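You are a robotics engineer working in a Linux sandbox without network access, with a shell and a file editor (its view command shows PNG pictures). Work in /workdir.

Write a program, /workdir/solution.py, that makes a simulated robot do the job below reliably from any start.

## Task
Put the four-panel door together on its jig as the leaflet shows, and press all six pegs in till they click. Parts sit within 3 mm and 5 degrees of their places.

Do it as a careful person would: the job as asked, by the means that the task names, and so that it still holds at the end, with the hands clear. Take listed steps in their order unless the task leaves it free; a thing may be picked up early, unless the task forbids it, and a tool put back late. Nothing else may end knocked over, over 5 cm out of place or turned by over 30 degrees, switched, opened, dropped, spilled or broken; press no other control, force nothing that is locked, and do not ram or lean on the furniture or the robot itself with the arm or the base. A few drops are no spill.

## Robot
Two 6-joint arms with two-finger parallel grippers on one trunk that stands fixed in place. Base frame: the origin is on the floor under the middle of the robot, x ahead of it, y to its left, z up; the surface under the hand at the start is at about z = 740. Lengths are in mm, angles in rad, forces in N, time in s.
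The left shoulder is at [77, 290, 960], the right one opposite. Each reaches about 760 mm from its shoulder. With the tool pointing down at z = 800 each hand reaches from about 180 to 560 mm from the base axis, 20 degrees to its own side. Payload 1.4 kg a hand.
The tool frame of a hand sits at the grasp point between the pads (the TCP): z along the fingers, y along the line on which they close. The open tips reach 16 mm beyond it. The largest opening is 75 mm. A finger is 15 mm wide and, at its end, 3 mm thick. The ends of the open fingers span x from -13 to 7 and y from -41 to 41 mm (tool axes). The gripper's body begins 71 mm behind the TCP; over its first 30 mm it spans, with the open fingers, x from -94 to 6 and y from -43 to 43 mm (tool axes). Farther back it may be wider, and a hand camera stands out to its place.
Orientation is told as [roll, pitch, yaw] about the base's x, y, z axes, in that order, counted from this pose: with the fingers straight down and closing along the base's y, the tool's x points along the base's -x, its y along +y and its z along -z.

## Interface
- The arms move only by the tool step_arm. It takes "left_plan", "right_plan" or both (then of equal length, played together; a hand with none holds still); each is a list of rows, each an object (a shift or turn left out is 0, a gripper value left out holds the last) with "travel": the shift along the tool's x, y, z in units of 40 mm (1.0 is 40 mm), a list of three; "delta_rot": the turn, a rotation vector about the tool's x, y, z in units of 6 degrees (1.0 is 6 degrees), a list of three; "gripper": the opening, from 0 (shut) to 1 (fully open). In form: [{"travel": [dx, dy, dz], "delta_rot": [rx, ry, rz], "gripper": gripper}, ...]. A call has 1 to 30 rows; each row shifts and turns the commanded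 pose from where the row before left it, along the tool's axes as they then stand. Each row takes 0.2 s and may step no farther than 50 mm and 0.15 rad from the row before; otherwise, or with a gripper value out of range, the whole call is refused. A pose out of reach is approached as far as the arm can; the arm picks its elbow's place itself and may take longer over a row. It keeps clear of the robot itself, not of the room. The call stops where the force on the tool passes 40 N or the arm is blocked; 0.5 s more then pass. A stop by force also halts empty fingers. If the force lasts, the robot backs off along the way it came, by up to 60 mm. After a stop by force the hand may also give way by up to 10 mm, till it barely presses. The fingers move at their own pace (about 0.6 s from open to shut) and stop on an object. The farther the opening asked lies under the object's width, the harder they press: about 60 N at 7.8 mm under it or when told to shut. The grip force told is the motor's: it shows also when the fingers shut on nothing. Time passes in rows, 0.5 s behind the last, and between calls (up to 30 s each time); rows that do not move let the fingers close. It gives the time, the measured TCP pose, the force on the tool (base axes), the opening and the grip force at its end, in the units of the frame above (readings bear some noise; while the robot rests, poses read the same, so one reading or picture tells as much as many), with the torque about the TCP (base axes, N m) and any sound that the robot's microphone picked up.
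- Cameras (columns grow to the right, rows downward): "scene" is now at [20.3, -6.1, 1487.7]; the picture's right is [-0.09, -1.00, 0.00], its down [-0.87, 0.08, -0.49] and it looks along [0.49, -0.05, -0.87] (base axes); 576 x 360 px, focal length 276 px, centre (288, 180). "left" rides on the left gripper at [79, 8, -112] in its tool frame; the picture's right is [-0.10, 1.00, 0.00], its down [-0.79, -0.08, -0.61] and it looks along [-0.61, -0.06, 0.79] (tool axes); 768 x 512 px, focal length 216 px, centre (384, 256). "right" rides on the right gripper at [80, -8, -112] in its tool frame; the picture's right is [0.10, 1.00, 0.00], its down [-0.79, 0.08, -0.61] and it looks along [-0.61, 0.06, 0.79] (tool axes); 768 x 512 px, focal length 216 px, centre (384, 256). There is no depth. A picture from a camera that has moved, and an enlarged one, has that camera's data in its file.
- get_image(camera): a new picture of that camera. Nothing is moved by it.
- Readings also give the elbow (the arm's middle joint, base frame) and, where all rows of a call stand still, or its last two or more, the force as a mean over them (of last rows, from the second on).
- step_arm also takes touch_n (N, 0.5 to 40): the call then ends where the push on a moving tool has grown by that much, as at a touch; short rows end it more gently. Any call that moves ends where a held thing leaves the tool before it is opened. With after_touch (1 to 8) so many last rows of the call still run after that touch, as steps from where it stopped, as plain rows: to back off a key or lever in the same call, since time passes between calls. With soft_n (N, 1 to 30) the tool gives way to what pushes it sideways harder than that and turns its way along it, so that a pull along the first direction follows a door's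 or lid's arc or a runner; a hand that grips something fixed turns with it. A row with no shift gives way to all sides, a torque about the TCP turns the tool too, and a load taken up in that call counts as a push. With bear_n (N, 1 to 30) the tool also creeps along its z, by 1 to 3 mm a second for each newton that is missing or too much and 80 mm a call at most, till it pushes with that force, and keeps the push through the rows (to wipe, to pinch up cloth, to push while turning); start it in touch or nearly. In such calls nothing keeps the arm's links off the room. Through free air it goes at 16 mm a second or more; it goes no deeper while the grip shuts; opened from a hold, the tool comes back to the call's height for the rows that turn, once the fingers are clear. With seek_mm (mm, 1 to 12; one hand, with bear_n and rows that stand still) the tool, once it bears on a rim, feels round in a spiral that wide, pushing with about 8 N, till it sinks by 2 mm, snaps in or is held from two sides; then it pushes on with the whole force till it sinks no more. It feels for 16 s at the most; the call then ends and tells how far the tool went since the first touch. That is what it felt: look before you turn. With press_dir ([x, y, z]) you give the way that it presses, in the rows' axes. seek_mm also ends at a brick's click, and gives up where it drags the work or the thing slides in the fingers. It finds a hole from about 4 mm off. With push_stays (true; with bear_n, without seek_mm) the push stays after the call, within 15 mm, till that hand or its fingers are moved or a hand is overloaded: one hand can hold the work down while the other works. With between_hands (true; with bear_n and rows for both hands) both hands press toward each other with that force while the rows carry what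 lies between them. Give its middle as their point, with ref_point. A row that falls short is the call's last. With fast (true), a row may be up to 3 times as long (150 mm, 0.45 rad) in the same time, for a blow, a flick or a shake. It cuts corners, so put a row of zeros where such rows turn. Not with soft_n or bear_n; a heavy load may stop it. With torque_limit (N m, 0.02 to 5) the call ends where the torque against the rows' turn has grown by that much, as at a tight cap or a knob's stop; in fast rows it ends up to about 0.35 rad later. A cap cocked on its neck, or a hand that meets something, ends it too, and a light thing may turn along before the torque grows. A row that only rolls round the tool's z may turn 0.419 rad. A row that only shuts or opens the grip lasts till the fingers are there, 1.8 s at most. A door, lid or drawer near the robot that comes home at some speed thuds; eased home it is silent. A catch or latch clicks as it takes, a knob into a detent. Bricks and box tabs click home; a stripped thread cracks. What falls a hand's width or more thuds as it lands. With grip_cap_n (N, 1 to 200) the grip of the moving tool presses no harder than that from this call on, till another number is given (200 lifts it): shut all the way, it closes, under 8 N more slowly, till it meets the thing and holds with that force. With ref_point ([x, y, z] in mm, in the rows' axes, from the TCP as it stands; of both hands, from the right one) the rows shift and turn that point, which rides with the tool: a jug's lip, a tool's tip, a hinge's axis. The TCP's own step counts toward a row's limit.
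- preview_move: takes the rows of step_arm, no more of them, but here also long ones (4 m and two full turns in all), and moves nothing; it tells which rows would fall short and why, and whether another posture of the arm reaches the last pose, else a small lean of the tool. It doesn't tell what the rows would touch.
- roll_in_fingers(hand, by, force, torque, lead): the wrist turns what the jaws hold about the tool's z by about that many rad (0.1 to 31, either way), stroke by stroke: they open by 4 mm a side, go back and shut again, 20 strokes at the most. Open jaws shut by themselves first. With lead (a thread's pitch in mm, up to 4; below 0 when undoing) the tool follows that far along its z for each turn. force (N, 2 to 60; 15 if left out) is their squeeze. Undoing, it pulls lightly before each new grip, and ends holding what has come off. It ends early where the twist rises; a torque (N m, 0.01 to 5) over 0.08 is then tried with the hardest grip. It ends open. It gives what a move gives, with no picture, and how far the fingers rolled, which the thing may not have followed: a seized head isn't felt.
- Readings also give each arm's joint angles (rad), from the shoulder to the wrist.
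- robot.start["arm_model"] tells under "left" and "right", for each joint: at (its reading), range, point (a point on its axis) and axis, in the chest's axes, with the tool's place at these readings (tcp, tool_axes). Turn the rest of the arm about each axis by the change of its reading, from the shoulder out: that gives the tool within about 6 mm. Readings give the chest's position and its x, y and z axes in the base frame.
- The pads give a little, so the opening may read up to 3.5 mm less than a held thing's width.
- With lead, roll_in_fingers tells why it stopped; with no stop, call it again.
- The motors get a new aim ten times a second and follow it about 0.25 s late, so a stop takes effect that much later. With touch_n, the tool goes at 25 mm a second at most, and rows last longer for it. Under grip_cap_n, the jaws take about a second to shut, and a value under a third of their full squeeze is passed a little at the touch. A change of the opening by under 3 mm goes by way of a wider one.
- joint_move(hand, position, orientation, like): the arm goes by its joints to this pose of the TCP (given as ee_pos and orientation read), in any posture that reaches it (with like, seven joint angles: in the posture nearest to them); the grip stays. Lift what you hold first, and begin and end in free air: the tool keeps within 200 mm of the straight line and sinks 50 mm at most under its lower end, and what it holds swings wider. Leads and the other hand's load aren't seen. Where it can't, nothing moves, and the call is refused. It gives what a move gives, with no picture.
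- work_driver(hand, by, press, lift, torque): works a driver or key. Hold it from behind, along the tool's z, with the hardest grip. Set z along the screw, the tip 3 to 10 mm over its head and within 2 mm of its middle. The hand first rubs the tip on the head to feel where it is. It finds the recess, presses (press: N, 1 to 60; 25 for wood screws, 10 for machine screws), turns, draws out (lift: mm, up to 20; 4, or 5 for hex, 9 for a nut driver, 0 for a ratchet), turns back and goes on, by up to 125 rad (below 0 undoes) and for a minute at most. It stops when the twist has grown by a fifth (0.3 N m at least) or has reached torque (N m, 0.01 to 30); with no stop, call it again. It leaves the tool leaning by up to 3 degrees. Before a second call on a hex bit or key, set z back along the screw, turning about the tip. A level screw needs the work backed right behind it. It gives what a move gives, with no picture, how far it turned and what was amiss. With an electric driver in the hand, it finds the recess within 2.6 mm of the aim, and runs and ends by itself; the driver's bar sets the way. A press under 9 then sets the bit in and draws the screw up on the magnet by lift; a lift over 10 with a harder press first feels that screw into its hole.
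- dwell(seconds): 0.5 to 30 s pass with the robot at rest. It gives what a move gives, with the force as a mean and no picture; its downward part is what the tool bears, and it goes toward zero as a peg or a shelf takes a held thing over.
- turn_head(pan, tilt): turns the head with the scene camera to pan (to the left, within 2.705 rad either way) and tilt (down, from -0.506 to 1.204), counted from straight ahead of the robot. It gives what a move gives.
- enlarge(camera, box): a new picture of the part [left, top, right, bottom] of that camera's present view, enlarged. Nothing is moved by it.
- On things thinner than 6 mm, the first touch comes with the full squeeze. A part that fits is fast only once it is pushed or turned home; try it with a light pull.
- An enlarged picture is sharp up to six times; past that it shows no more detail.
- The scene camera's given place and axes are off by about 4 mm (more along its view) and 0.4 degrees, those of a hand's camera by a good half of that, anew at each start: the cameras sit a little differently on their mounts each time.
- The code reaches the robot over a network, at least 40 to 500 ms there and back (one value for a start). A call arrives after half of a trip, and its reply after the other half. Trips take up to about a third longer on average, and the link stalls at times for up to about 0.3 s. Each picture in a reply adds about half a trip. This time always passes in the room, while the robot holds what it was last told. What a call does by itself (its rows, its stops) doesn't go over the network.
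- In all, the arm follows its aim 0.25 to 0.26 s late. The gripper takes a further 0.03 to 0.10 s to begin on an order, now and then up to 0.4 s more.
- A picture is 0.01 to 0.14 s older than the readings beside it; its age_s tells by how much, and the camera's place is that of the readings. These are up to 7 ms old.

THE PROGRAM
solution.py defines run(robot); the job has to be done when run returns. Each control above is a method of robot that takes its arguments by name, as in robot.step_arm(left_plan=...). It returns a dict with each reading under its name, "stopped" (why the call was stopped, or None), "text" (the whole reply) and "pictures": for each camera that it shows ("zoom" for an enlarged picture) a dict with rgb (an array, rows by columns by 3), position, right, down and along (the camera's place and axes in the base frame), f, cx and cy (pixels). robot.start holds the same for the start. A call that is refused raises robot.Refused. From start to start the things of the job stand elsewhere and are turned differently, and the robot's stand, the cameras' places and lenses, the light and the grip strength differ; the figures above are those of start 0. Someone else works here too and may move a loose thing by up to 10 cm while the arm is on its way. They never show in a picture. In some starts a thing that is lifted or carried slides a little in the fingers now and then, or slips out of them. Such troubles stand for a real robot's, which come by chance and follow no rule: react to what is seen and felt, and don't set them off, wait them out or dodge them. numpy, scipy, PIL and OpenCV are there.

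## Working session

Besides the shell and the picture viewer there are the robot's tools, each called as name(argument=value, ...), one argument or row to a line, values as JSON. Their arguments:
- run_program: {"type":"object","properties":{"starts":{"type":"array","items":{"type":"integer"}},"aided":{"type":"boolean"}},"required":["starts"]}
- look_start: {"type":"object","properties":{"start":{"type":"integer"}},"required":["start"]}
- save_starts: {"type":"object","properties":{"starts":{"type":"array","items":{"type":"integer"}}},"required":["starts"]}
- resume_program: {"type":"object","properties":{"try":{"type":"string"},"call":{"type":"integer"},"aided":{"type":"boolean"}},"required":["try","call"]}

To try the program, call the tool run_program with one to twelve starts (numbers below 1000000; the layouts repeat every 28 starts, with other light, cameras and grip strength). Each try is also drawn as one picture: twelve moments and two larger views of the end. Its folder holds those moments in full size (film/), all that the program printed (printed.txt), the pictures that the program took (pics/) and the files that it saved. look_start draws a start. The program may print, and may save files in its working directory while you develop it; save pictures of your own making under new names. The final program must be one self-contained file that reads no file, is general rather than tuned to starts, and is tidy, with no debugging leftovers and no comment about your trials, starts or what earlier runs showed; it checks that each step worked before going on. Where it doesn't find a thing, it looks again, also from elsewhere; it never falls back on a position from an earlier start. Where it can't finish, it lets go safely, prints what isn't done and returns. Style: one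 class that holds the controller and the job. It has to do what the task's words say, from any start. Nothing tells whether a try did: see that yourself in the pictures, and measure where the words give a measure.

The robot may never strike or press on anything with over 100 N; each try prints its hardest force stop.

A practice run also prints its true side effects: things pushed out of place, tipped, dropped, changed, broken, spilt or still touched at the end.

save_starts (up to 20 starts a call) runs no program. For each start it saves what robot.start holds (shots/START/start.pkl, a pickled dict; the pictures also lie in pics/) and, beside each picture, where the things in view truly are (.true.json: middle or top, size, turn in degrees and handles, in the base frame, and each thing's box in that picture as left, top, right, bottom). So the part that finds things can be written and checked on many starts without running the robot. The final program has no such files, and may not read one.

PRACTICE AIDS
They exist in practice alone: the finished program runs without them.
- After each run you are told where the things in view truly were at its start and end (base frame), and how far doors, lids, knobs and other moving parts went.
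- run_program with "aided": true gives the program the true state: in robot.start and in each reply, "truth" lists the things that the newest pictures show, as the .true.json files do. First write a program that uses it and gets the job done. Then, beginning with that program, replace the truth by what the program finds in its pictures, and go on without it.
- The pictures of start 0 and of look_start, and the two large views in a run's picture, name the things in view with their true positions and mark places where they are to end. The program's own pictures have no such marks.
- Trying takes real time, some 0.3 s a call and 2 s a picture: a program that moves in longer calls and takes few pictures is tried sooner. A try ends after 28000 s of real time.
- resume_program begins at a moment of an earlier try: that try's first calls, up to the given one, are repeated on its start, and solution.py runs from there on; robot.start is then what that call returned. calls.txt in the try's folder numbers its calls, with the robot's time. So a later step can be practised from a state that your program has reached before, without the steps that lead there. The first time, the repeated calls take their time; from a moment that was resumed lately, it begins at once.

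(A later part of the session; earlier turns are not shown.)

run_program(
  starts=[0,1,6,8,11,13,21,22],
)

```text
start 0: the program ran to its end; ended at 220 s after 186 calls; force stops 0; side effects: none; picture: runs/047_start0/film.png
truly, at the start (base frame, mm): end rail middle [548.0, 275.0, 749.0], turned -92.0 degrees; lock rail middle [536.0, 481.0, 749.0], turned 36.0 degrees; end rail middle [492.0, 341.0, 749.0], turned -97.0 degrees; short muntin middle [692.0, -32.0, 749.0], turned 122.0 degrees; raised panel middle [233.0, -219.0, 749.0], turned 17.0 degrees; raised panel middle [598.0, -354.0, 749.0], turned -12.0 degrees; short muntin middle [457.0, -273.0, 749.0], turned -28.0 degrees; raised panel middle [303.0, -329.0, 749.0], turned 56.0 degrees; raised panel middle [614.0, -509.0, 749.0], turned 23.0 degrees; loose door stile middle [511.0, 199.0, 749.0], turned 180.0 degrees; walnut peg middle [406.0, -194.0, 761.0], turned -90.0 degrees; walnut peg middle [442.0, -194.0, 761.0], turned -90.0 degrees; walnut peg middle [478.0, -194.0, 761.0], turned -90.0 degrees; walnut peg middle [514.0, -194.0, 761.0], turned -90.0 degrees; door jig middle [497.0, 0.0, 756.0], turned -90.0 degrees
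truly, at the end (base frame, mm): end rail middle [548.0, 275.0, 749.0], turned -92.0 degrees; lock rail middle [536.0, 481.0, 749.0], turned 36.0 degrees; end rail middle [492.0, 341.0, 749.0], turned -97.0 degrees; short muntin middle [692.0, -32.0, 749.0], turned 122.0 degrees; raised panel middle [233.0, -219.0, 749.0], turned 17.0 degrees; raised panel middle [598.0, -354.0, 749.0], turned -12.0 degrees; short muntin middle [457.0, -273.0, 749.0], turned -28.0 degrees; raised panel middle [303.0, -329.0, 749.0], turned 56.0 degrees; raised panel middle [614.0, -509.0, 749.0], turned 23.0 degrees; loose door stile middle [511.0, 199.0, 749.0], turned 180.0 degrees; walnut peg middle [406.0, -194.0, 761.0], turned -90.0 degrees; walnut peg middle [442.0, -194.0, 761.0], turned -90.0 degrees; walnut peg middle [478.0, -194.0, 761.0], turned -90.0 degrees; walnut peg middle [565.0, -112.0, 770.0], turned -89.0 degrees; walnut peg middle [565.0, 0.0, 770.0], turned -78.0 degrees; walnut peg middle [565.0, 112.0, 770.0], turned -74.0 degrees
recovered 0
recovered 1
recovered 2

start 1: the program ran to its end; ended at 672 s after 331 calls; force stops 0; side effects: none; picture: runs/047_start1/film.png
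truly, at the start (base frame, mm): end rail middle [486.0, 219.0, 749.0], turned 81.0 degrees; lock rail middle [290.0, 337.0, 749.0], turned -123.0 degrees; end rail middle [568.0, 284.0, 749.0], turned 94.0 degrees; short muntin middle [422.0, -498.0, 749.0], turned -12.0 degrees; raised panel middle [502.0, -408.0, 749.0], turned -5.0 degrees; raised panel middle [622.0, -303.0, 749.0], turned 14.0 degrees; short muntin middle [671.0, -64.0, 749.0], turned 80.0 degrees; raised panel middle [353.0, -377.0, 749.0], turned -69.0 degrees; raised panel middle [656.0, -540.0, 749.0], turned 28.0 degrees; loose door stile middle [511.0, 149.0, 749.0], turned 180.0 degrees; walnut peg middle [406.0, -244.0, 761.0], turned -90.0 degrees; walnut peg middle [442.0, -244.0, 761.0], turned -90.0 degrees; walnut peg middle [478.0, -244.0, 761.0], turned -90.0 degrees; walnut peg middle [514.0, -244.0, 761.0], turned -90.0 degrees; walnut peg middle [550.0, -244.0, 761.0], turned -90.0 degrees; walnut peg middle [586.0, -244.0, 761.0], turned -90.0 degrees
truly, at the end (base frame, mm): end rail middle [486.0, 219.0, 749.0], turned 81.0 degrees; lock rail middle [290.0, 337.0, 749.0], turned -123.0 degrees; end rail middle [568.0, 284.0, 749.0], turned 94.0 degrees; short muntin middle [422.0, -498.0, 749.0], turned -12.0 degrees; raised panel middle [502.0, -408.0, 749.0], turned -5.0 degrees; raised panel middle [622.0, -303.0, 749.0], turned 14.0 degrees; short muntin middle [671.0, -64.0, 749.0], turned 80.0 degrees; raised panel middle [353.0, -377.0, 749.0], turned -69.0 degrees; raised panel middle [656.0, -540.0, 749.0], turned 28.0 degrees; loose door stile middle [511.0, 149.0, 749.0], turned 180.0 degrees; walnut peg middle [406.0, -244.0, 761.0], turned -90.0 degrees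; walnut peg middle [442.0, -244.0, 761.0], turned -90.0 degrees; walnut peg middle [478.0, -244.0, 761.0], turned -90.0 degrees; walnut peg middle [514.0, -244.0, 761.0], turned -90.0 degrees; walnut peg middle [538.0, -210.0, 744.0], turned -84.0 degrees; walnut peg middle [565.0, 61.0, 770.0], turned -133.0 degrees
recovered 0
Setback: a fallen peg can't be gripped
Setback: a fallen peg can't be gripped
Setback: a fallen peg can't be gripped
Setback: a fallen peg can't be gripped
Setback: a fallen peg can't be gripped
Setback: a fallen peg can't be gripped
Setback: a fallen peg can't be gripped
Setback: a fallen peg can't be gripped
Setback: a fallen peg can't be gripped
Setback: a fallen peg can't be gripped
Setback: a fallen peg can't be gripped
Setback: a fallen peg can't be gripped
END OverBudget()

start 6: the program ran to its end; ended at 550 s after 303 calls; force stops 0; side effects: none; picture: runs/047_start6/film.png
truly, at the start (base frame, mm): end rail middle [505.0, 265.0, 749.0], turned -89.0 degrees; lock rail middle [524.0, 438.0, 749.0], turned -134.0 degrees; end rail middle [476.0, 336.0, 749.0], turned 88.0 degrees; short muntin middle [311.0, -164.0, 749.0], turned 117.0 degrees; raised panel middle [384.0, -324.0, 749.0], turned -21.0 degrees; raised panel middle [501.0, -329.0, 749.0], turned -10.0 degrees; short muntin middle [505.0, -263.0, 749.0], turned -180.0 degrees; raised panel middle [436.0, -475.0, 749.0], turned 48.0 degrees; raised panel middle [562.0, -454.0, 749.0], turned -143.0 degrees; loose door stile middle [432.0, 208.0, 749.0], turned -180.0 degrees; walnut peg middle [406.0, -194.0, 761.0], turned -90.0 degrees; walnut peg middle [442.0, -194.0, 761.0], turned -90.0 degrees; walnut peg middle [478.0, -194.0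, 761.0], turned -90.0 degrees; walnut peg middle [514.0, -194.0, 761.0], turned -90.0 degrees; walnut peg middle [550.0, -194.0, 761.0], turned -90.0 degrees; walnut peg middle [586.0, -194.0, 761.0], turned -90.0 degrees
truly, at the end (base frame, mm): end rail middle [505.0, 265.0, 749.0], turned -89.0 degrees; lock rail middle [524.0, 438.0, 749.0], turned -134.0 degrees; end rail middle [476.0, 336.0, 749.0], turned 88.0 degrees; short muntin middle [311.0, -164.0, 749.0], turned 117.0 degrees; raised panel middle [384.0, -324.0, 749.0], turned -21.0 degrees; raised panel middle [501.0, -329.0, 749.0], turned -10.0 degrees; short muntin middle [505.0, -263.0, 749.0], turned -180.0 degrees; raised panel middle [562.0, -454.0, 749.0], turned -143.0 degrees; loose door stile middle [432.0, 208.0, 749.0], turned -180.0 degrees; walnut peg middle [406.0, -194.0, 761.0], turned -90.0 degrees; walnut peg middle [442.0, -194.0, 761.0], turned -90.0 degrees; walnut peg middle [478.0, -194.0, 761.0], turned -90.0 degrees; walnut peg middle [514.0, -194.0, 761.0], turned -90.0 degrees; walnut peg middle [550.0, -194.0, 761.0], turned -90.0 degrees; walnut peg middle [568.0, -175.0, 744.0], turned 88.0 degrees; door jig middle [497.0, 0.0, 756.0], turned -90.0 degrees
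Setback: a fallen peg can't be gripped
Setback: a fallen peg can't be gripped
Setback: a fallen peg can't be gripped
Setback: a fallen peg can't be gripped
Setback: a fallen peg can't be gripped
Setback: a fallen peg can't be gripped
Setback: a fallen peg can't be gripped
Setback: a fallen peg can't be gripped
Setback: a fallen peg can't be gripped
Setback: a fallen peg can't be gripped
Setback: a fallen peg can't be gripped
Setback: a fallen peg can't be gripped
Setback: a fallen peg can't be gripped
Setback: a fallen peg can't be gripped
Setback: a fallen peg can't be gripped
Setback: a fallen peg can't be gripped
END Setback("a fallen peg can't be gripped")

start 8: the program ran to its end; ended at 376 s after 235 calls; force stops 0; side effects: none; picture: runs/047_start8/film.png
truly, at the start (base frame, mm): end rail middle [499.0, 371.0, 749.0], turned -87.0 degrees; lock rail middle [332.0, 586.0, 749.0], turned 135.0 degrees; end rail middle [449.0, 455.0, 749.0], turned -84.0 degrees; short muntin middle [598.0, -324.0, 749.0], turned 37.0 degrees; raised panel middle [216.0, -12.0, 749.0], turned 62.0 degrees; raised panel middle [601.0, -239.0, 749.0], turned -178.0 degrees; short muntin middle [466.0, -177.0, 749.0], turned 170.0 degrees; raised panel middle [324.0, -264.0, 749.0], turned -97.0 degrees; raised panel middle [465.0, -387.0, 749.0], turned -138.0 degrees; loose door stile middle [482.0, 302.0, 749.0], turned 180.0 degrees; walnut peg middle [406.0, -94.0, 761.0], turned -90.0 degrees; walnut peg middle [442.0, -94.0, 761.0], turned -90.0 degrees; walnut peg middle [478.0, -94.0, 761.0], turned -90.0 degrees; walnut peg middle [514.0, -94.0, 761.0], turned -90.0 degrees; walnut peg middle [550.0, -94.0, 761.0], turned -90.0 degrees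; walnut peg middle [586.0, -94.0, 761.0], turned -90.0 degrees
truly, at the end (base frame, mm): end rail middle [499.0, 371.0, 749.0], turned -87.0 degrees; lock rail middle [332.0, 586.0, 749.0], turned 135.0 degrees; end rail middle [449.0, 455.0, 749.0], turned -84.0 degrees; short muntin middle [598.0, -324.0, 749.0], turned 37.0 degrees; raised panel middle [216.0, -12.0, 749.0], turned 62.0 degrees; raised panel middle [601.0, -239.0, 749.0], turned -178.0 degrees; short muntin middle [466.0, -177.0, 749.0], turned 170.0 degrees; raised panel middle [324.0, -264.0, 749.0], turned -97.0 degrees; raised panel middle [465.0, -387.0, 749.0], turned -138.0 degrees; loose door stile middle [482.0, 302.0, 749.0], turned 180.0 degrees; walnut peg middle [499.0, -247.0, 757.0], turned 40.0 degrees; walnut peg middle [442.0, -94.0, 761.0], turned -90.0 degrees; walnut peg middle [478.0, -94.0, 761.0], turned -90.0 degrees; walnut peg middle [514.0, -94.0, 761.0], turned -90.0 degrees; walnut peg middle [550.0, -94.0, 761.0], turned -90.0 degrees; walnut peg middle [586.0, -94.0, 761.0], turned -90.0 degrees
Setback: no peg can be brought to the hole
Setback: no peg can be brought to the hole
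Setback: no peg can be brought to the hole
Setback: no peg can be brought to the hole
Setback: no peg can be brought to the hole
Setback: no peg can be brought to the hole
Setback: no peg can be brought to the hole
Setback: no peg can be brought to the hole
Setback: no peg can be brought to the hole
Setback: no peg can be brought to the hole
Setback: no peg can be brought to the hole
Setback: no peg can be brought to the hole
Setback: no peg can be brought to the hole
Setback: no peg can be brought to the hole
Setback: no peg can be brought to the hole
Setback: no peg can be brought to the hole
END Setback('no peg can be brought to the hole')

start 11: the program ran to its end; ended at 657 s after 300 calls; force stops 0; side effects: none; picture: runs/047_start11/film.png
truly, at the start (base frame, mm): end rail middle [581.0, 311.0, 749.0], turned -94.0 degrees; lock rail middle [406.0, 501.0, 749.0], turned 61.0 degrees; end rail middle [697.0, 386.0, 749.0], turned -180.0 degrees; short muntin middle [394.0, -242.0, 749.0], turned 43.0 degrees; raised panel middle [506.0, -244.0, 749.0], turned -14.0 degrees; raised panel middle [750.0, -45.0, 749.0], turned -122.0 degrees; short muntin middle [541.0, -343.0, 749.0], turned -168.0 degrees; raised panel middle [322.0, -370.0, 749.0], turned 160.0 degrees; raised panel middle [662.0, -333.0, 749.0], turned -70.0 degrees; loose door stile middle [540.0, 242.0, 749.0], turned -177.0 degrees; walnut peg middle [456.0, -144.0, 761.0], turned -90.0 degrees; walnut peg middle [492.0, -144.0, 761.0], turned -90.0 degrees; walnut peg middle [528.0, -144.0, 761.0], turned -90.0 degrees; walnut peg middle [564.0, -144.0, 761.0], turned -90.0 degrees; door jig middle [547.0, 50.0, 756.0], turned -90.0 degrees
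truly, at the end (base frame, mm): end rail middle [581.0, 311.0, 749.0], turned -94.0 degrees; lock rail middle [406.0, 501.0, 749.0], turned 61.0 degrees; end rail middle [697.0, 386.0, 749.0], turned -180.0 degrees; short muntin middle [394.0, -242.0, 749.0], turned 43.0 degrees; raised panel middle [506.0, -244.0, 749.0], turned -14.0 degrees; raised panel middle [750.0, -45.0, 749.0], turned -122.0 degrees; short muntin middle [541.0, -343.0, 749.0], turned -168.0 degrees; raised panel middle [322.0, -370.0, 749.0], turned 160.0 degrees; raised panel middle [662.0, -333.0, 749.0], turned -70.0 degrees; loose door stile middle [540.0, 242.0, 749.0], turned -177.0 degrees; walnut peg middle [442.0, -106.0, 744.0], turned 78.0 degrees; walnut peg middle [492.0, -144.0, 761.0], turned -90.0 degrees; walnut peg middle [528.0, -144.0, 761.0], turned -90.0 degrees; walnut peg middle [564.0, -144.0, 761.0], turned -90.0 degrees; walnut peg middle [636.0, -144.0, 761.0], turned -90.0 degrees; door jig middle [547.0, 50.0, 756.0], turned -90.0 degrees
Setback: a fallen peg can't be gripped
Setback: a fallen peg can't be gripped
Setback: a fallen peg can't be gripped
Setback: a fallen peg can't be gripped
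Setback: a fallen peg can't be gripped
Setback: a fallen peg can't be gripped
Setback: a fallen peg can't be gripped
Setback: a fallen peg can't be gripped
Setback: a fallen peg can't be gripped
Setback: a fallen peg can't be gripped
Setback: a fallen peg can't be gripped
Setback: a fallen peg can't be gripped
Setback: a fallen peg can't be gripped
Setback: a fallen peg can't be gripped
Setback: a fallen peg can't be gripped
Setback: a fallen peg can't be gripped
END Setback("a fallen peg can't be gripped")

start 13: the program ran to its end; ended at 431 s after 321 calls; force stops 0; side effects: none; picture: runs/047_start13/film.png
truly, at the start (base frame, mm): end rail middle [504.0, 212.0, 749.0], turned 90.0 degrees; lock rail middle [416.0, 345.0, 749.0], turned 161.0 degrees; end rail middle [580.0, 278.0, 749.0], turned -100.0 degrees; short muntin middle [322.0, -140.0, 749.0], turned 26.0 degrees; raised panel middle [584.0, -365.0, 749.0], turned 85.0 degrees; raised panel middle [721.0, -553.0, 749.0], turned 14.0 degrees; short muntin middle [299.0, -250.0, 749.0], turned -144.0 degrees; raised panel middle [461.0, -507.0, 749.0], turned 59.0 degrees; raised panel middle [575.0, -472.0, 749.0], turned 17.0 degrees; loose door stile middle [535.0, 146.0, 749.0], turned 174.0 degrees; walnut peg middle [456.0, -244.0, 761.0], turned -90.0 degrees; walnut peg middle [492.0, -244.0, 761.0], turned -90.0 degrees; walnut peg middle [528.0, -244.0, 761.0], turned -90.0 degrees; walnut peg middle [564.0, -244.0, 761.0], turned -90.0 degrees; walnut peg middle [600.0, -244.0, 761.0], turned -90.0 degrees; door jig middle [546.0, -50.0, 756.0], turned -90.0 degrees
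truly, at the end (base frame, mm): end rail middle [504.0, 212.0, 749.0], turned 90.0 degrees; lock rail middle [416.0, 345.0, 749.0], turned 161.0 degrees; end rail middle [580.0, 278.0, 749.0], turned -100.0 degrees; short muntin middle [322.0, -140.0, 749.0], turned 26.0 degrees; raised panel middle [584.0, -365.0, 749.0], turned 85.0 degrees; raised panel middle [721.0, -553.0, 749.0], turned 14.0 degrees; short muntin middle [299.0, -250.0, 749.0], turned -144.0 degrees; raised panel middle [575.0, -472.0, 749.0], turned 17.0 degrees; loose door stile middle [535.0, 146.0, 749.0], turned 174.0 degrees; walnut peg middle [456.0, -244.0, 761.0], turned -90.0 degrees; walnut peg middle [492.0, -244.0, 761.0], turned -90.0 degrees; walnut peg middle [615.0, 62.0, 770.0], turned -77.0 degrees; walnut peg middle [564.0, -244.0, 761.0], turned -90.0 degrees; walnut peg middle [615.0, -162.0, 770.0], turned -149.0 degrees; walnut peg middle [615.0, -50.0, 770.0], turned -105.0 degrees; door jig middle [546.0, -50.0, 756.0], turned -90.0 degrees
recovered 0
recovered 1
recovered 2

start 21: the program ran to its end; ended at 383 s after 252 calls; force stops 0; side effects: none; picture: runs/047_start21/film.png
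truly, at the start (base frame, mm): end rail middle [550.0, 161.0, 749.0], turned -95.0 degrees; lock rail middle [555.0, 317.0, 749.0], turned -61.0 degrees; end rail middle [505.0, 231.0, 749.0], turned -90.0 degrees; short muntin middle [270.0, -293.0, 749.0], turned 91.0 degrees; raised panel middle [469.0, -387.0, 749.0], turned -159.0 degrees; raised panel middle [433.0, -652.0, 749.0], turned 145.0 degrees; short muntin middle [593.0, -383.0, 749.0], turned 88.0 degrees; raised panel middle [424.0, -540.0, 749.0], turned 15.0 degrees; raised panel middle [598.0, -517.0, 749.0], turned 172.0 degrees; loose door stile middle [511.0, 99.0, 749.0], turned 180.0 degrees; walnut peg middle [406.0, -294.0, 761.0], turned -90.0 degrees; walnut peg middle [442.0, -294.0, 761.0], turned -90.0 degrees; walnut peg middle [478.0, -294.0, 761.0], turned -90.0 degrees; walnut peg middle [514.0, -294.0, 761.0], turned -90.0 degrees; door jig middle [496.0, -100.0, 756.0], turned -90.0 degrees
truly, at the end (base frame, mm): end rail middle [550.0, 161.0, 749.0], turned -95.0 degrees; lock rail middle [555.0, 317.0, 749.0], turned -61.0 degrees; end rail middle [505.0, 231.0, 749.0], turned -90.0 degrees; short muntin middle [270.0, -293.0, 749.0], turned 91.0 degrees; raised panel middle [469.0, -387.0, 749.0], turned -159.0 degrees; raised panel middle [433.0, -652.0, 749.0], turned 145.0 degrees; short muntin middle [593.0, -383.0, 749.0], turned 88.0 degrees; raised panel middle [424.0, -540.0, 749.0], turned 15.0 degrees; raised panel middle [598.0, -517.0, 749.0], turned 172.0 degrees; loose door stile middle [511.0, 99.0, 749.0], turned 180.0 degrees; walnut peg middle [442.0, -294.0, 761.0], turned -90.0 degrees; walnut peg middle [478.0, -294.0, 761.0], turned -90.0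 degrees; walnut peg middle [565.0, -212.0, 770.0], turned -140.0 degrees; walnut peg middle [565.0, -100.0, 770.0], turned -75.0 degrees; walnut peg middle [565.0, 12.0, 770.0], turned 77.0 degrees; door jig middle [496.0, -100.0, 756.0], turned -90.0 degrees
recovered 0
recovered 1
recovered 2

start 22: the program ran to its end; ended at 748 s after 331 calls; force stops 0; side effects: none; picture: runs/047_start22/film.png
truly, at the start (base frame, mm): end rail middle [535.0, 273.0, 749.0], turned 88.0 degrees; lock rail middle [502.0, 481.0, 749.0], turned 62.0 degrees; end rail middle [444.0, 364.0, 749.0], turned -86.0 degrees; short muntin middle [295.0, -58.0, 749.0], turned -30.0 degrees; raised panel middle [326.0, -279.0, 749.0], turned 10.0 degrees; raised panel middle [581.0, -527.0, 749.0], turned 102.0 degrees; short muntin middle [591.0, -282.0, 749.0], turned -67.0 degrees; raised panel middle [444.0, -329.0, 749.0], turned 156.0 degrees; raised panel middle [569.0, -401.0, 749.0], turned -2.0 degrees; loose door stile middle [476.0, 204.0, 749.0], turned -174.0 degrees; walnut peg middle [406.0, -194.0, 761.0], turned -90.0 degrees; walnut peg middle [442.0, -194.0, 761.0], turned -90.0 degrees; walnut peg middle [478.0, -194.0, 761.0], turned -90.0 degrees; walnut peg middle [514.0, -194.0, 761.0], turned -90.0 degrees; walnut peg middle [550.0, -194.0, 761.0], turned -90.0 degrees; door jig middle [497.0, 0.0, 756.0], turned -90.0 degrees
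truly, at the end (base frame, mm): end rail middle [535.0, 273.0, 749.0], turned 88.0 degrees; lock rail middle [502.0, 481.0, 749.0], turned 62.0 degrees; end rail middle [444.0, 364.0, 749.0], turned -86.0 degrees; short muntin middle [295.0, -58.0, 749.0], turned -30.0 degrees; raised panel middle [326.0, -279.0, 749.0], turned 10.0 degrees; raised panel middle [581.0, -527.0, 749.0], turned 102.0 degrees; short muntin middle [591.0, -282.0, 749.0], turned -67.0 degrees; raised panel middle [444.0, -329.0, 749.0], turned 156.0 degrees; raised panel middle [569.0, -401.0, 749.0], turned -2.0 degrees; loose door stile middle [476.0, 204.0, 749.0], turned -174.0 degrees; walnut peg middle [406.0, -194.0, 761.0], turned -90.0 degrees; walnut peg middle [442.0, -194.0, 761.0], turned -90.0 degrees; walnut peg middle [478.0, -194.0, 761.0], turned -90.0 degrees; walnut peg middle [565.0, 112.0, 770.0], turned -64.0 degrees; walnut peg middle [550.0, -194.0, 761.0], turned -90.0 degrees; walnut peg middle [566.0, -166.0, 751.0], turned -64.0 degrees
Setback: the peg isn't where it was
recovered 0
Setback: the peg isn't where it was
Setback: a fallen peg can't be gripped
Setback: a fallen peg can't be gripped
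Setback: a fallen peg can't be gripped
Setback: a fallen peg can't be gripped
Setback: a fallen peg can't be gripped
Setback: a fallen peg can't be gripped
Setback: a fallen peg can't be gripped
Setback: a fallen peg can't be gripped
Setback: a fallen peg can't be gripped
Setback: a fallen peg can't be gripped
END OverBudget()
```

```bash
cd /workdir; for s in 0 1 6 8 11 13 21 22; do echo "== $s"; grep -h "drop at\|peg searched\|stand up\|RECOV\|isn't\|STOPPED" runs/047_start$s/log.txt | sed 's/peg searched pe([^)]*)/found/' | cut -c1-190 | head -14; done
```

```text
== 0
[37] drop at [ 562.7 -122.9  790.4]
[44] found pe(9.0 -123.1 25.8 | 0.0 0.0 0.2) 52.5
[53] RECOVERED 0
[97] drop at [ 500.4 -104.6  800.4]
[104] found pe(-54.8 -105.2 8.0 | 0.0 0.0 0.2) 52.0
[115] RECOVERED 1
[142] drop at [ 521.  -127.4  803.1]
[149] found pe(-33.1 -127.9 8.0 | 0.0 0.0 0.2) 58.0
[158] RECOVERED 2
== 1
[43] drop at [ 511.8 -189.6  797.8]
[50] found pe(1.2 -135.8 11.6 | -2.4 89.7 -176.5) 45.0
[50] stand up [inf, inf, inf, inf, inf, inf, inf, inf, 14.2, 14.4] pe(-32.6 -139.3 11.8 | -180.0 89.7 -174.1) [ 300. -257.  744.] [0. 1. 0.]
[72] found pe(-250.5 -175.7 3.9 | -178.5 89.5 90.7) 64.0
[72] stand up [inf, inf, inf, inf, inf, 6.8, 13.4, 13.4, 13.4, 13.5] pe(-250.9 -209.7 3.6 | 0.0 89.5 89.3) [ 460. -320.  745.] [0. 0. 1.]
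[94] found pe(-91.7 -268.0 0.0 | 0.0 0.0 -0.1) 64.0
[103] RECOVERED 0
[129] drop at [ 511.3 -213.4  803.7]
[136] found pe(-34.7 -161.7 3.5 | 177.1 89.0 -177.3) 64.0
[136] stand up [inf, inf, inf, inf, inf, inf, inf, inf, inf, inf] pe(-34.7 -161.7 3.5 | -180.0 89.0 -174.4) [ 340. -240.  745.] [0. 0. 1.]
[153] found pe(-34.7 -161.6 3.6 | -172.5 89.0 -166.8) 64.0
[153] stand up [inf, inf, inf, inf, inf, inf, inf, inf, inf, inf] pe(-34.7 -161.6 3.6 | -180.0 89.0 -174.4) [ 340. -240.  745.] [0. 0. 1.]
[170] found pe(-34.6 -161.6 3.6 | -171.9 89.0 -166.2) 64.0
[170] stand up [inf, inf, inf, inf, inf, inf, inf, inf, inf, inf] pe(-34.6 -161.6 3.6 | -180.0 89.0 -174.3) [ 340. -240.  745.] [0. 0. 1.]
== 6
[41] drop at [ 557.3 -137.7  791. ]
[48] found pe(-4.9 -174.1 3.9 | -179.7 88.5 178.0) 50.5
[48] stand up [inf, inf, inf, inf, inf, inf, inf, inf, inf, inf] pe(-4.9 -174.1 3.9 | 180.0 88.5 177.7) [340. -80. 745.] [0. 0. 1.]
[65] found pe(28.9 -175.4 3.4 | 2.1 88.9 179.3) 45.5
[65] stand up [inf, inf, inf, inf, inf, inf, inf, inf, inf, inf] pe(28.9 -175.4 3.4 | -0.0 88.9 177.2) [340. -80. 745.] [0. 0. 1.]
[82] found pe(-4.7 -173.8 3.9 | -179.1 88.6 178.2) 48.0
[82] stand up [inf, inf, inf, inf, inf, inf, inf, inf, inf, inf] pe(-4.7 -173.8 3.9 | 180.0 88.6 177.3) [340. -80. 745.] [0. 0. 1.]
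[99] found pe(28.9 -175.4 3.4 | 0.3 88.6 177.6) 44.0
[99] stand up [inf, inf, inf, inf, inf, inf, inf, inf, inf, inf] pe(28.9 -175.4 3.4 | -0.0 88.6 177.3) [340. -80. 745.] [0. 0. 1.]
[116] found pe(-5.0 -173.8 4.2 | -179.8 88.8 177.7) 40.5
[116] stand up [inf, inf, inf, inf, inf, inf, inf, inf, inf, inf] pe(-5.0 -173.8 4.2 | 180.0 88.8 177.4) [340. -80. 745.] [0. 0. 1.]
[133] found pe(28.9 -175.4 3.5 | 0.4 88.9 177.8) 43.0
[133] stand up [inf, inf, inf, inf, inf, inf, inf, inf, inf, inf] pe(28.9 -175.4 3.5 | -0.0 88.9 177.3) [340. -80. 745.] [0. 0. 1.]
[150] found pe(-4.4 -173.9 3.6 | -179.0 88.6 178.2) 38.5
== 8
[41] drop at [357.8 -46.2 798.2]
[48] found pe(-177.5 -177.0 3.5 | 2.2 89.3 132.2) 64.0
[48] stand up [inf, inf, 14.9, 13.9, 14.0, inf, 13.6, 13.6, 13.6, 13.7] pe(-177.5 -177.0 3.5 | -0.0 89.3 129.9) [291.5 -25.3 744. ] [ 0.5 -0.9  0. ]
[73] found pe(-266.3 -132.2 3.7 | 176.8 89.2 117.4) 64.0
[73] stand up [inf, inf, 13.5, 13.7, 13.8, 7.0, 13.4, 13.4, 13.4, 13.4] pe(-266.3 -132.2 3.7 | 180.0 89.2 120.5) [ 500. -240.  745.] [0. 0. 1.]
[100] found pe(-57.9 -346.7 0.0 | -0.0 0.0 0.0) 64.0
== 11
[38] drop at [ 427.2 -116.7  789.3]
[45] found pe(-147.3 -160.0 3.4 | -0.2 89.0 167.3) 56.0
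[45] stand up [inf, inf, inf, inf, inf, inf, inf, inf, inf, inf] pe(-147.3 -160.0 3.4 | -0.0 89.0 167.5) [ 380. -160.  745.] [0. 0. 1.]
[62] found pe(-147.3 -160.0 3.8 | 9.2 89.7 177.0) 53.0
[62] stand up [inf, inf, inf, inf, inf, inf, inf, inf, inf, inf] pe(-147.3 -160.0 3.8 | 0.0 89.7 167.9) [ 380. -160.  745.] [0. 0. 1.]
[79] found pe(-147.3 -160.1 3.7 | 11.0 89.7 178.7) 51.0
[79] stand up [inf, inf, inf, inf, inf, inf, inf, inf, inf, inf] pe(-147.3 -160.1 3.7 | -0.0 89.7 167.7) [ 380. -160.  745.] [0. 0. 1.]
[96] found pe(-180.2 -153.0 3.6 | 179.8 89.2 167.5) 48.5
[96] stand up [inf, inf, inf, inf, inf, inf, inf, inf, inf, inf] pe(-180.2 -153.0 3.6 | 180.0 89.2 167.7) [ 380. -160.  745.] [0. 0. 1.]
[113] found pe(-147.3 -160.1 3.9 | -0.4 89.2 167.3) 50.0
[113] stand up [inf, inf, inf, inf, inf, inf, inf, inf, inf, inf] pe(-147.3 -160.1 3.9 | 0.0 89.2 167.7) [ 380. -160.  745.] [0. 0. 1.]
[130] found pe(-180.3 -153.0 3.8 | -174.2 89.0 173.5) 51.5
[130] stand up [inf, inf, inf, inf, inf, inf, inf, inf, inf, inf] pe(-180.3 -153.0 3.8 | 180.0 89.0 167.7) [ 380. -160.  745.] [0. 0. 1.]
[147] found pe(-147.3 -160.1 3.9 | -0.1 88.9 167.6) 50.5
== 13
[43] drop at [ 492.1 -162.8  803.1]
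[50] found pe(-75.0 -103.3 12.0 | -2.2 89.1 -175.1) 34.0
[50] stand up [inf, inf, inf, inf, inf, inf, inf, inf, 14.1, 14.2] pe(-108.8 -107.5 12.6 | 180.0 89.1 -172.9) [ 380. -263.  744.] [-0. -1.  0.]
[77] found pe(-224.4 -242.7 3.6 | 178.6 89.7 -90.1) 64.0
[77] stand up [inf, inf, inf, inf, inf, 6.9, 13.4, 13.4, 13.4, 13.4] pe(-225.2 -208.7 3.4 | -0.0 89.7 -88.7) [ 500. -320.  745.] [0. 0. 1.]
[105] found pe(-107.3 -265.0 0.0 | 0.0 0.0 0.3) 64.0
[115] RECOVERED 0
[139] drop at [ 580.8 -242.9  805.1]
[146] found pe(-27.7 -254.0 3.6 | -179.1 89.8 -99.9) 64.0
[146] stand up [inf, inf, inf, inf, inf, inf, 14.3, 14.7, 15.0, 14.1] pe(-27.7 -254.0 3.6 | -180.0 89.8 -100.8) [ 371.5 -185.3  744. ] [ 0.5 -0.9  0. ]
[168] found pe(-219.7 -158.7 3.4 | -179.7 89.6 -59.6) 64.0
[168] stand up [inf, inf, inf, inf, 23.3, 6.9, 13.5, 13.4, 13.4, 13.4] pe(-236.8 -129.2 3.2 | -0.0 89.6 -60.0) [ 500. -320.  745.] [0. 0. 1.]
[195] found pe(-108.8 -264.8 0.0 | 0.0 0.0 0.3) 64.0
[207] RECOVERED 1
== 21
[38] drop at [ 530.8 -207.5  802.3]
[45] found pe(-20.5 -68.7 12.0 | -176.3 89.4 69.6) 41.0
[45] stand up [inf, inf, inf, inf, inf, inf, inf, 14.2, 14.2, 14.5] pe(-34.4 -99.8 11.6 | 0.0 89.4 66.0) [ 340. -263.  744.] [-0. -1.  0.]
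[68] found pe(-216.8 -199.3 3.6 | -179.7 89.3 -85.5) 64.0
[68] stand up [inf, inf, inf, inf, inf, 6.8, 13.4, 13.4, 13.4, 13.6] pe(-219.3 -165.4 3.2 | -0.0 89.3 -85.8) [ 380. -360.  745.] [0. 0. 1.]
[93] found pe(-174.0 -263.4 0.0 | 0.0 0.0 0.5) 64.0
[102] RECOVERED 0
[126] drop at [ 498.4 -223.   798.3]
[133] found pe(-54.8 -124.8 8.0 | 0.0 0.0 0.5) 60.0
[143] RECOVERED 1
[167] drop at [ 450.2 -279.9  801.3]
[174] found pe(-107.4 -175.1 3.6 | 179.0 89.3 -140.0) 54.5
[174] stand up [inf, inf, inf, inf, inf, inf, inf, 16.3, 16.3, inf] pe(-107.4 -175.1 3.6 | -180.0 89.3 -139.0) [ 340. -263.  744.] [-0. -1.  0.]
[201] found pe(-213.4 -200.9 3.6 | 179.9 89.6 -88.3) 64.0
== 22
[39] drop at [ 559.3 -157.9  790. ]
[46] found pe(11.5 -152.1 4.1 | -1.0 89.8 -72.3) 44.0
[46] stand up [inf, inf, inf, inf, inf, inf, inf, 17.1, inf, inf] pe(22.4 -184.3 4.2 | 180.0 89.8 -71.3) [ 388.5 -385.3  744. ] [-0.5 -0.9  0. ]
[50] SETBACK the peg isn't where it was
[82] RECOVERED 0
[103] SETBACK the peg isn't where it was
[129] found pe(14.5 -151.7 0.4 | 9.0 58.0 -90.3) 47.5
[129] stand up [inf, inf, inf, inf, inf, inf, inf, inf, inf, inf] pe(14.5 -151.7 0.4 | 0.0 58.4 -100.9) [ 300. -160.  745.] [0. 0. 1.]
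[146] found pe(14.5 -152.3 0.3 | -3.0 57.3 -105.2) 56.5
[146] stand up [inf, inf, inf, inf, inf, inf, inf, inf, inf, inf] pe(14.5 -152.3 0.3 | 0.0 57.3 -101.7) [ 300. -160.  745.] [0. 0. 1.]
[172] found pe(13.7 -152.1 0.8 | 9.3 57.0 -90.8) 56.5
[172] stand up [inf, inf, inf, inf, inf, inf, inf, inf, inf, inf] pe(13.7 -152.1 0.8 | 0.0 57.5 -101.8) [ 300. -160.  745.] [0. 0. 1.]
[198] found pe(14.7 -152.3 0.8 | -2.5 56.8 -105.3) 57.5
[198] stand up [inf, inf, inf, inf, inf, inf, inf, inf, inf, inf] pe(14.7 -152.3 0.8 | 0.0 56.8 -102.3) [ 300. -160.  745.] [0. 0. 1.]
```

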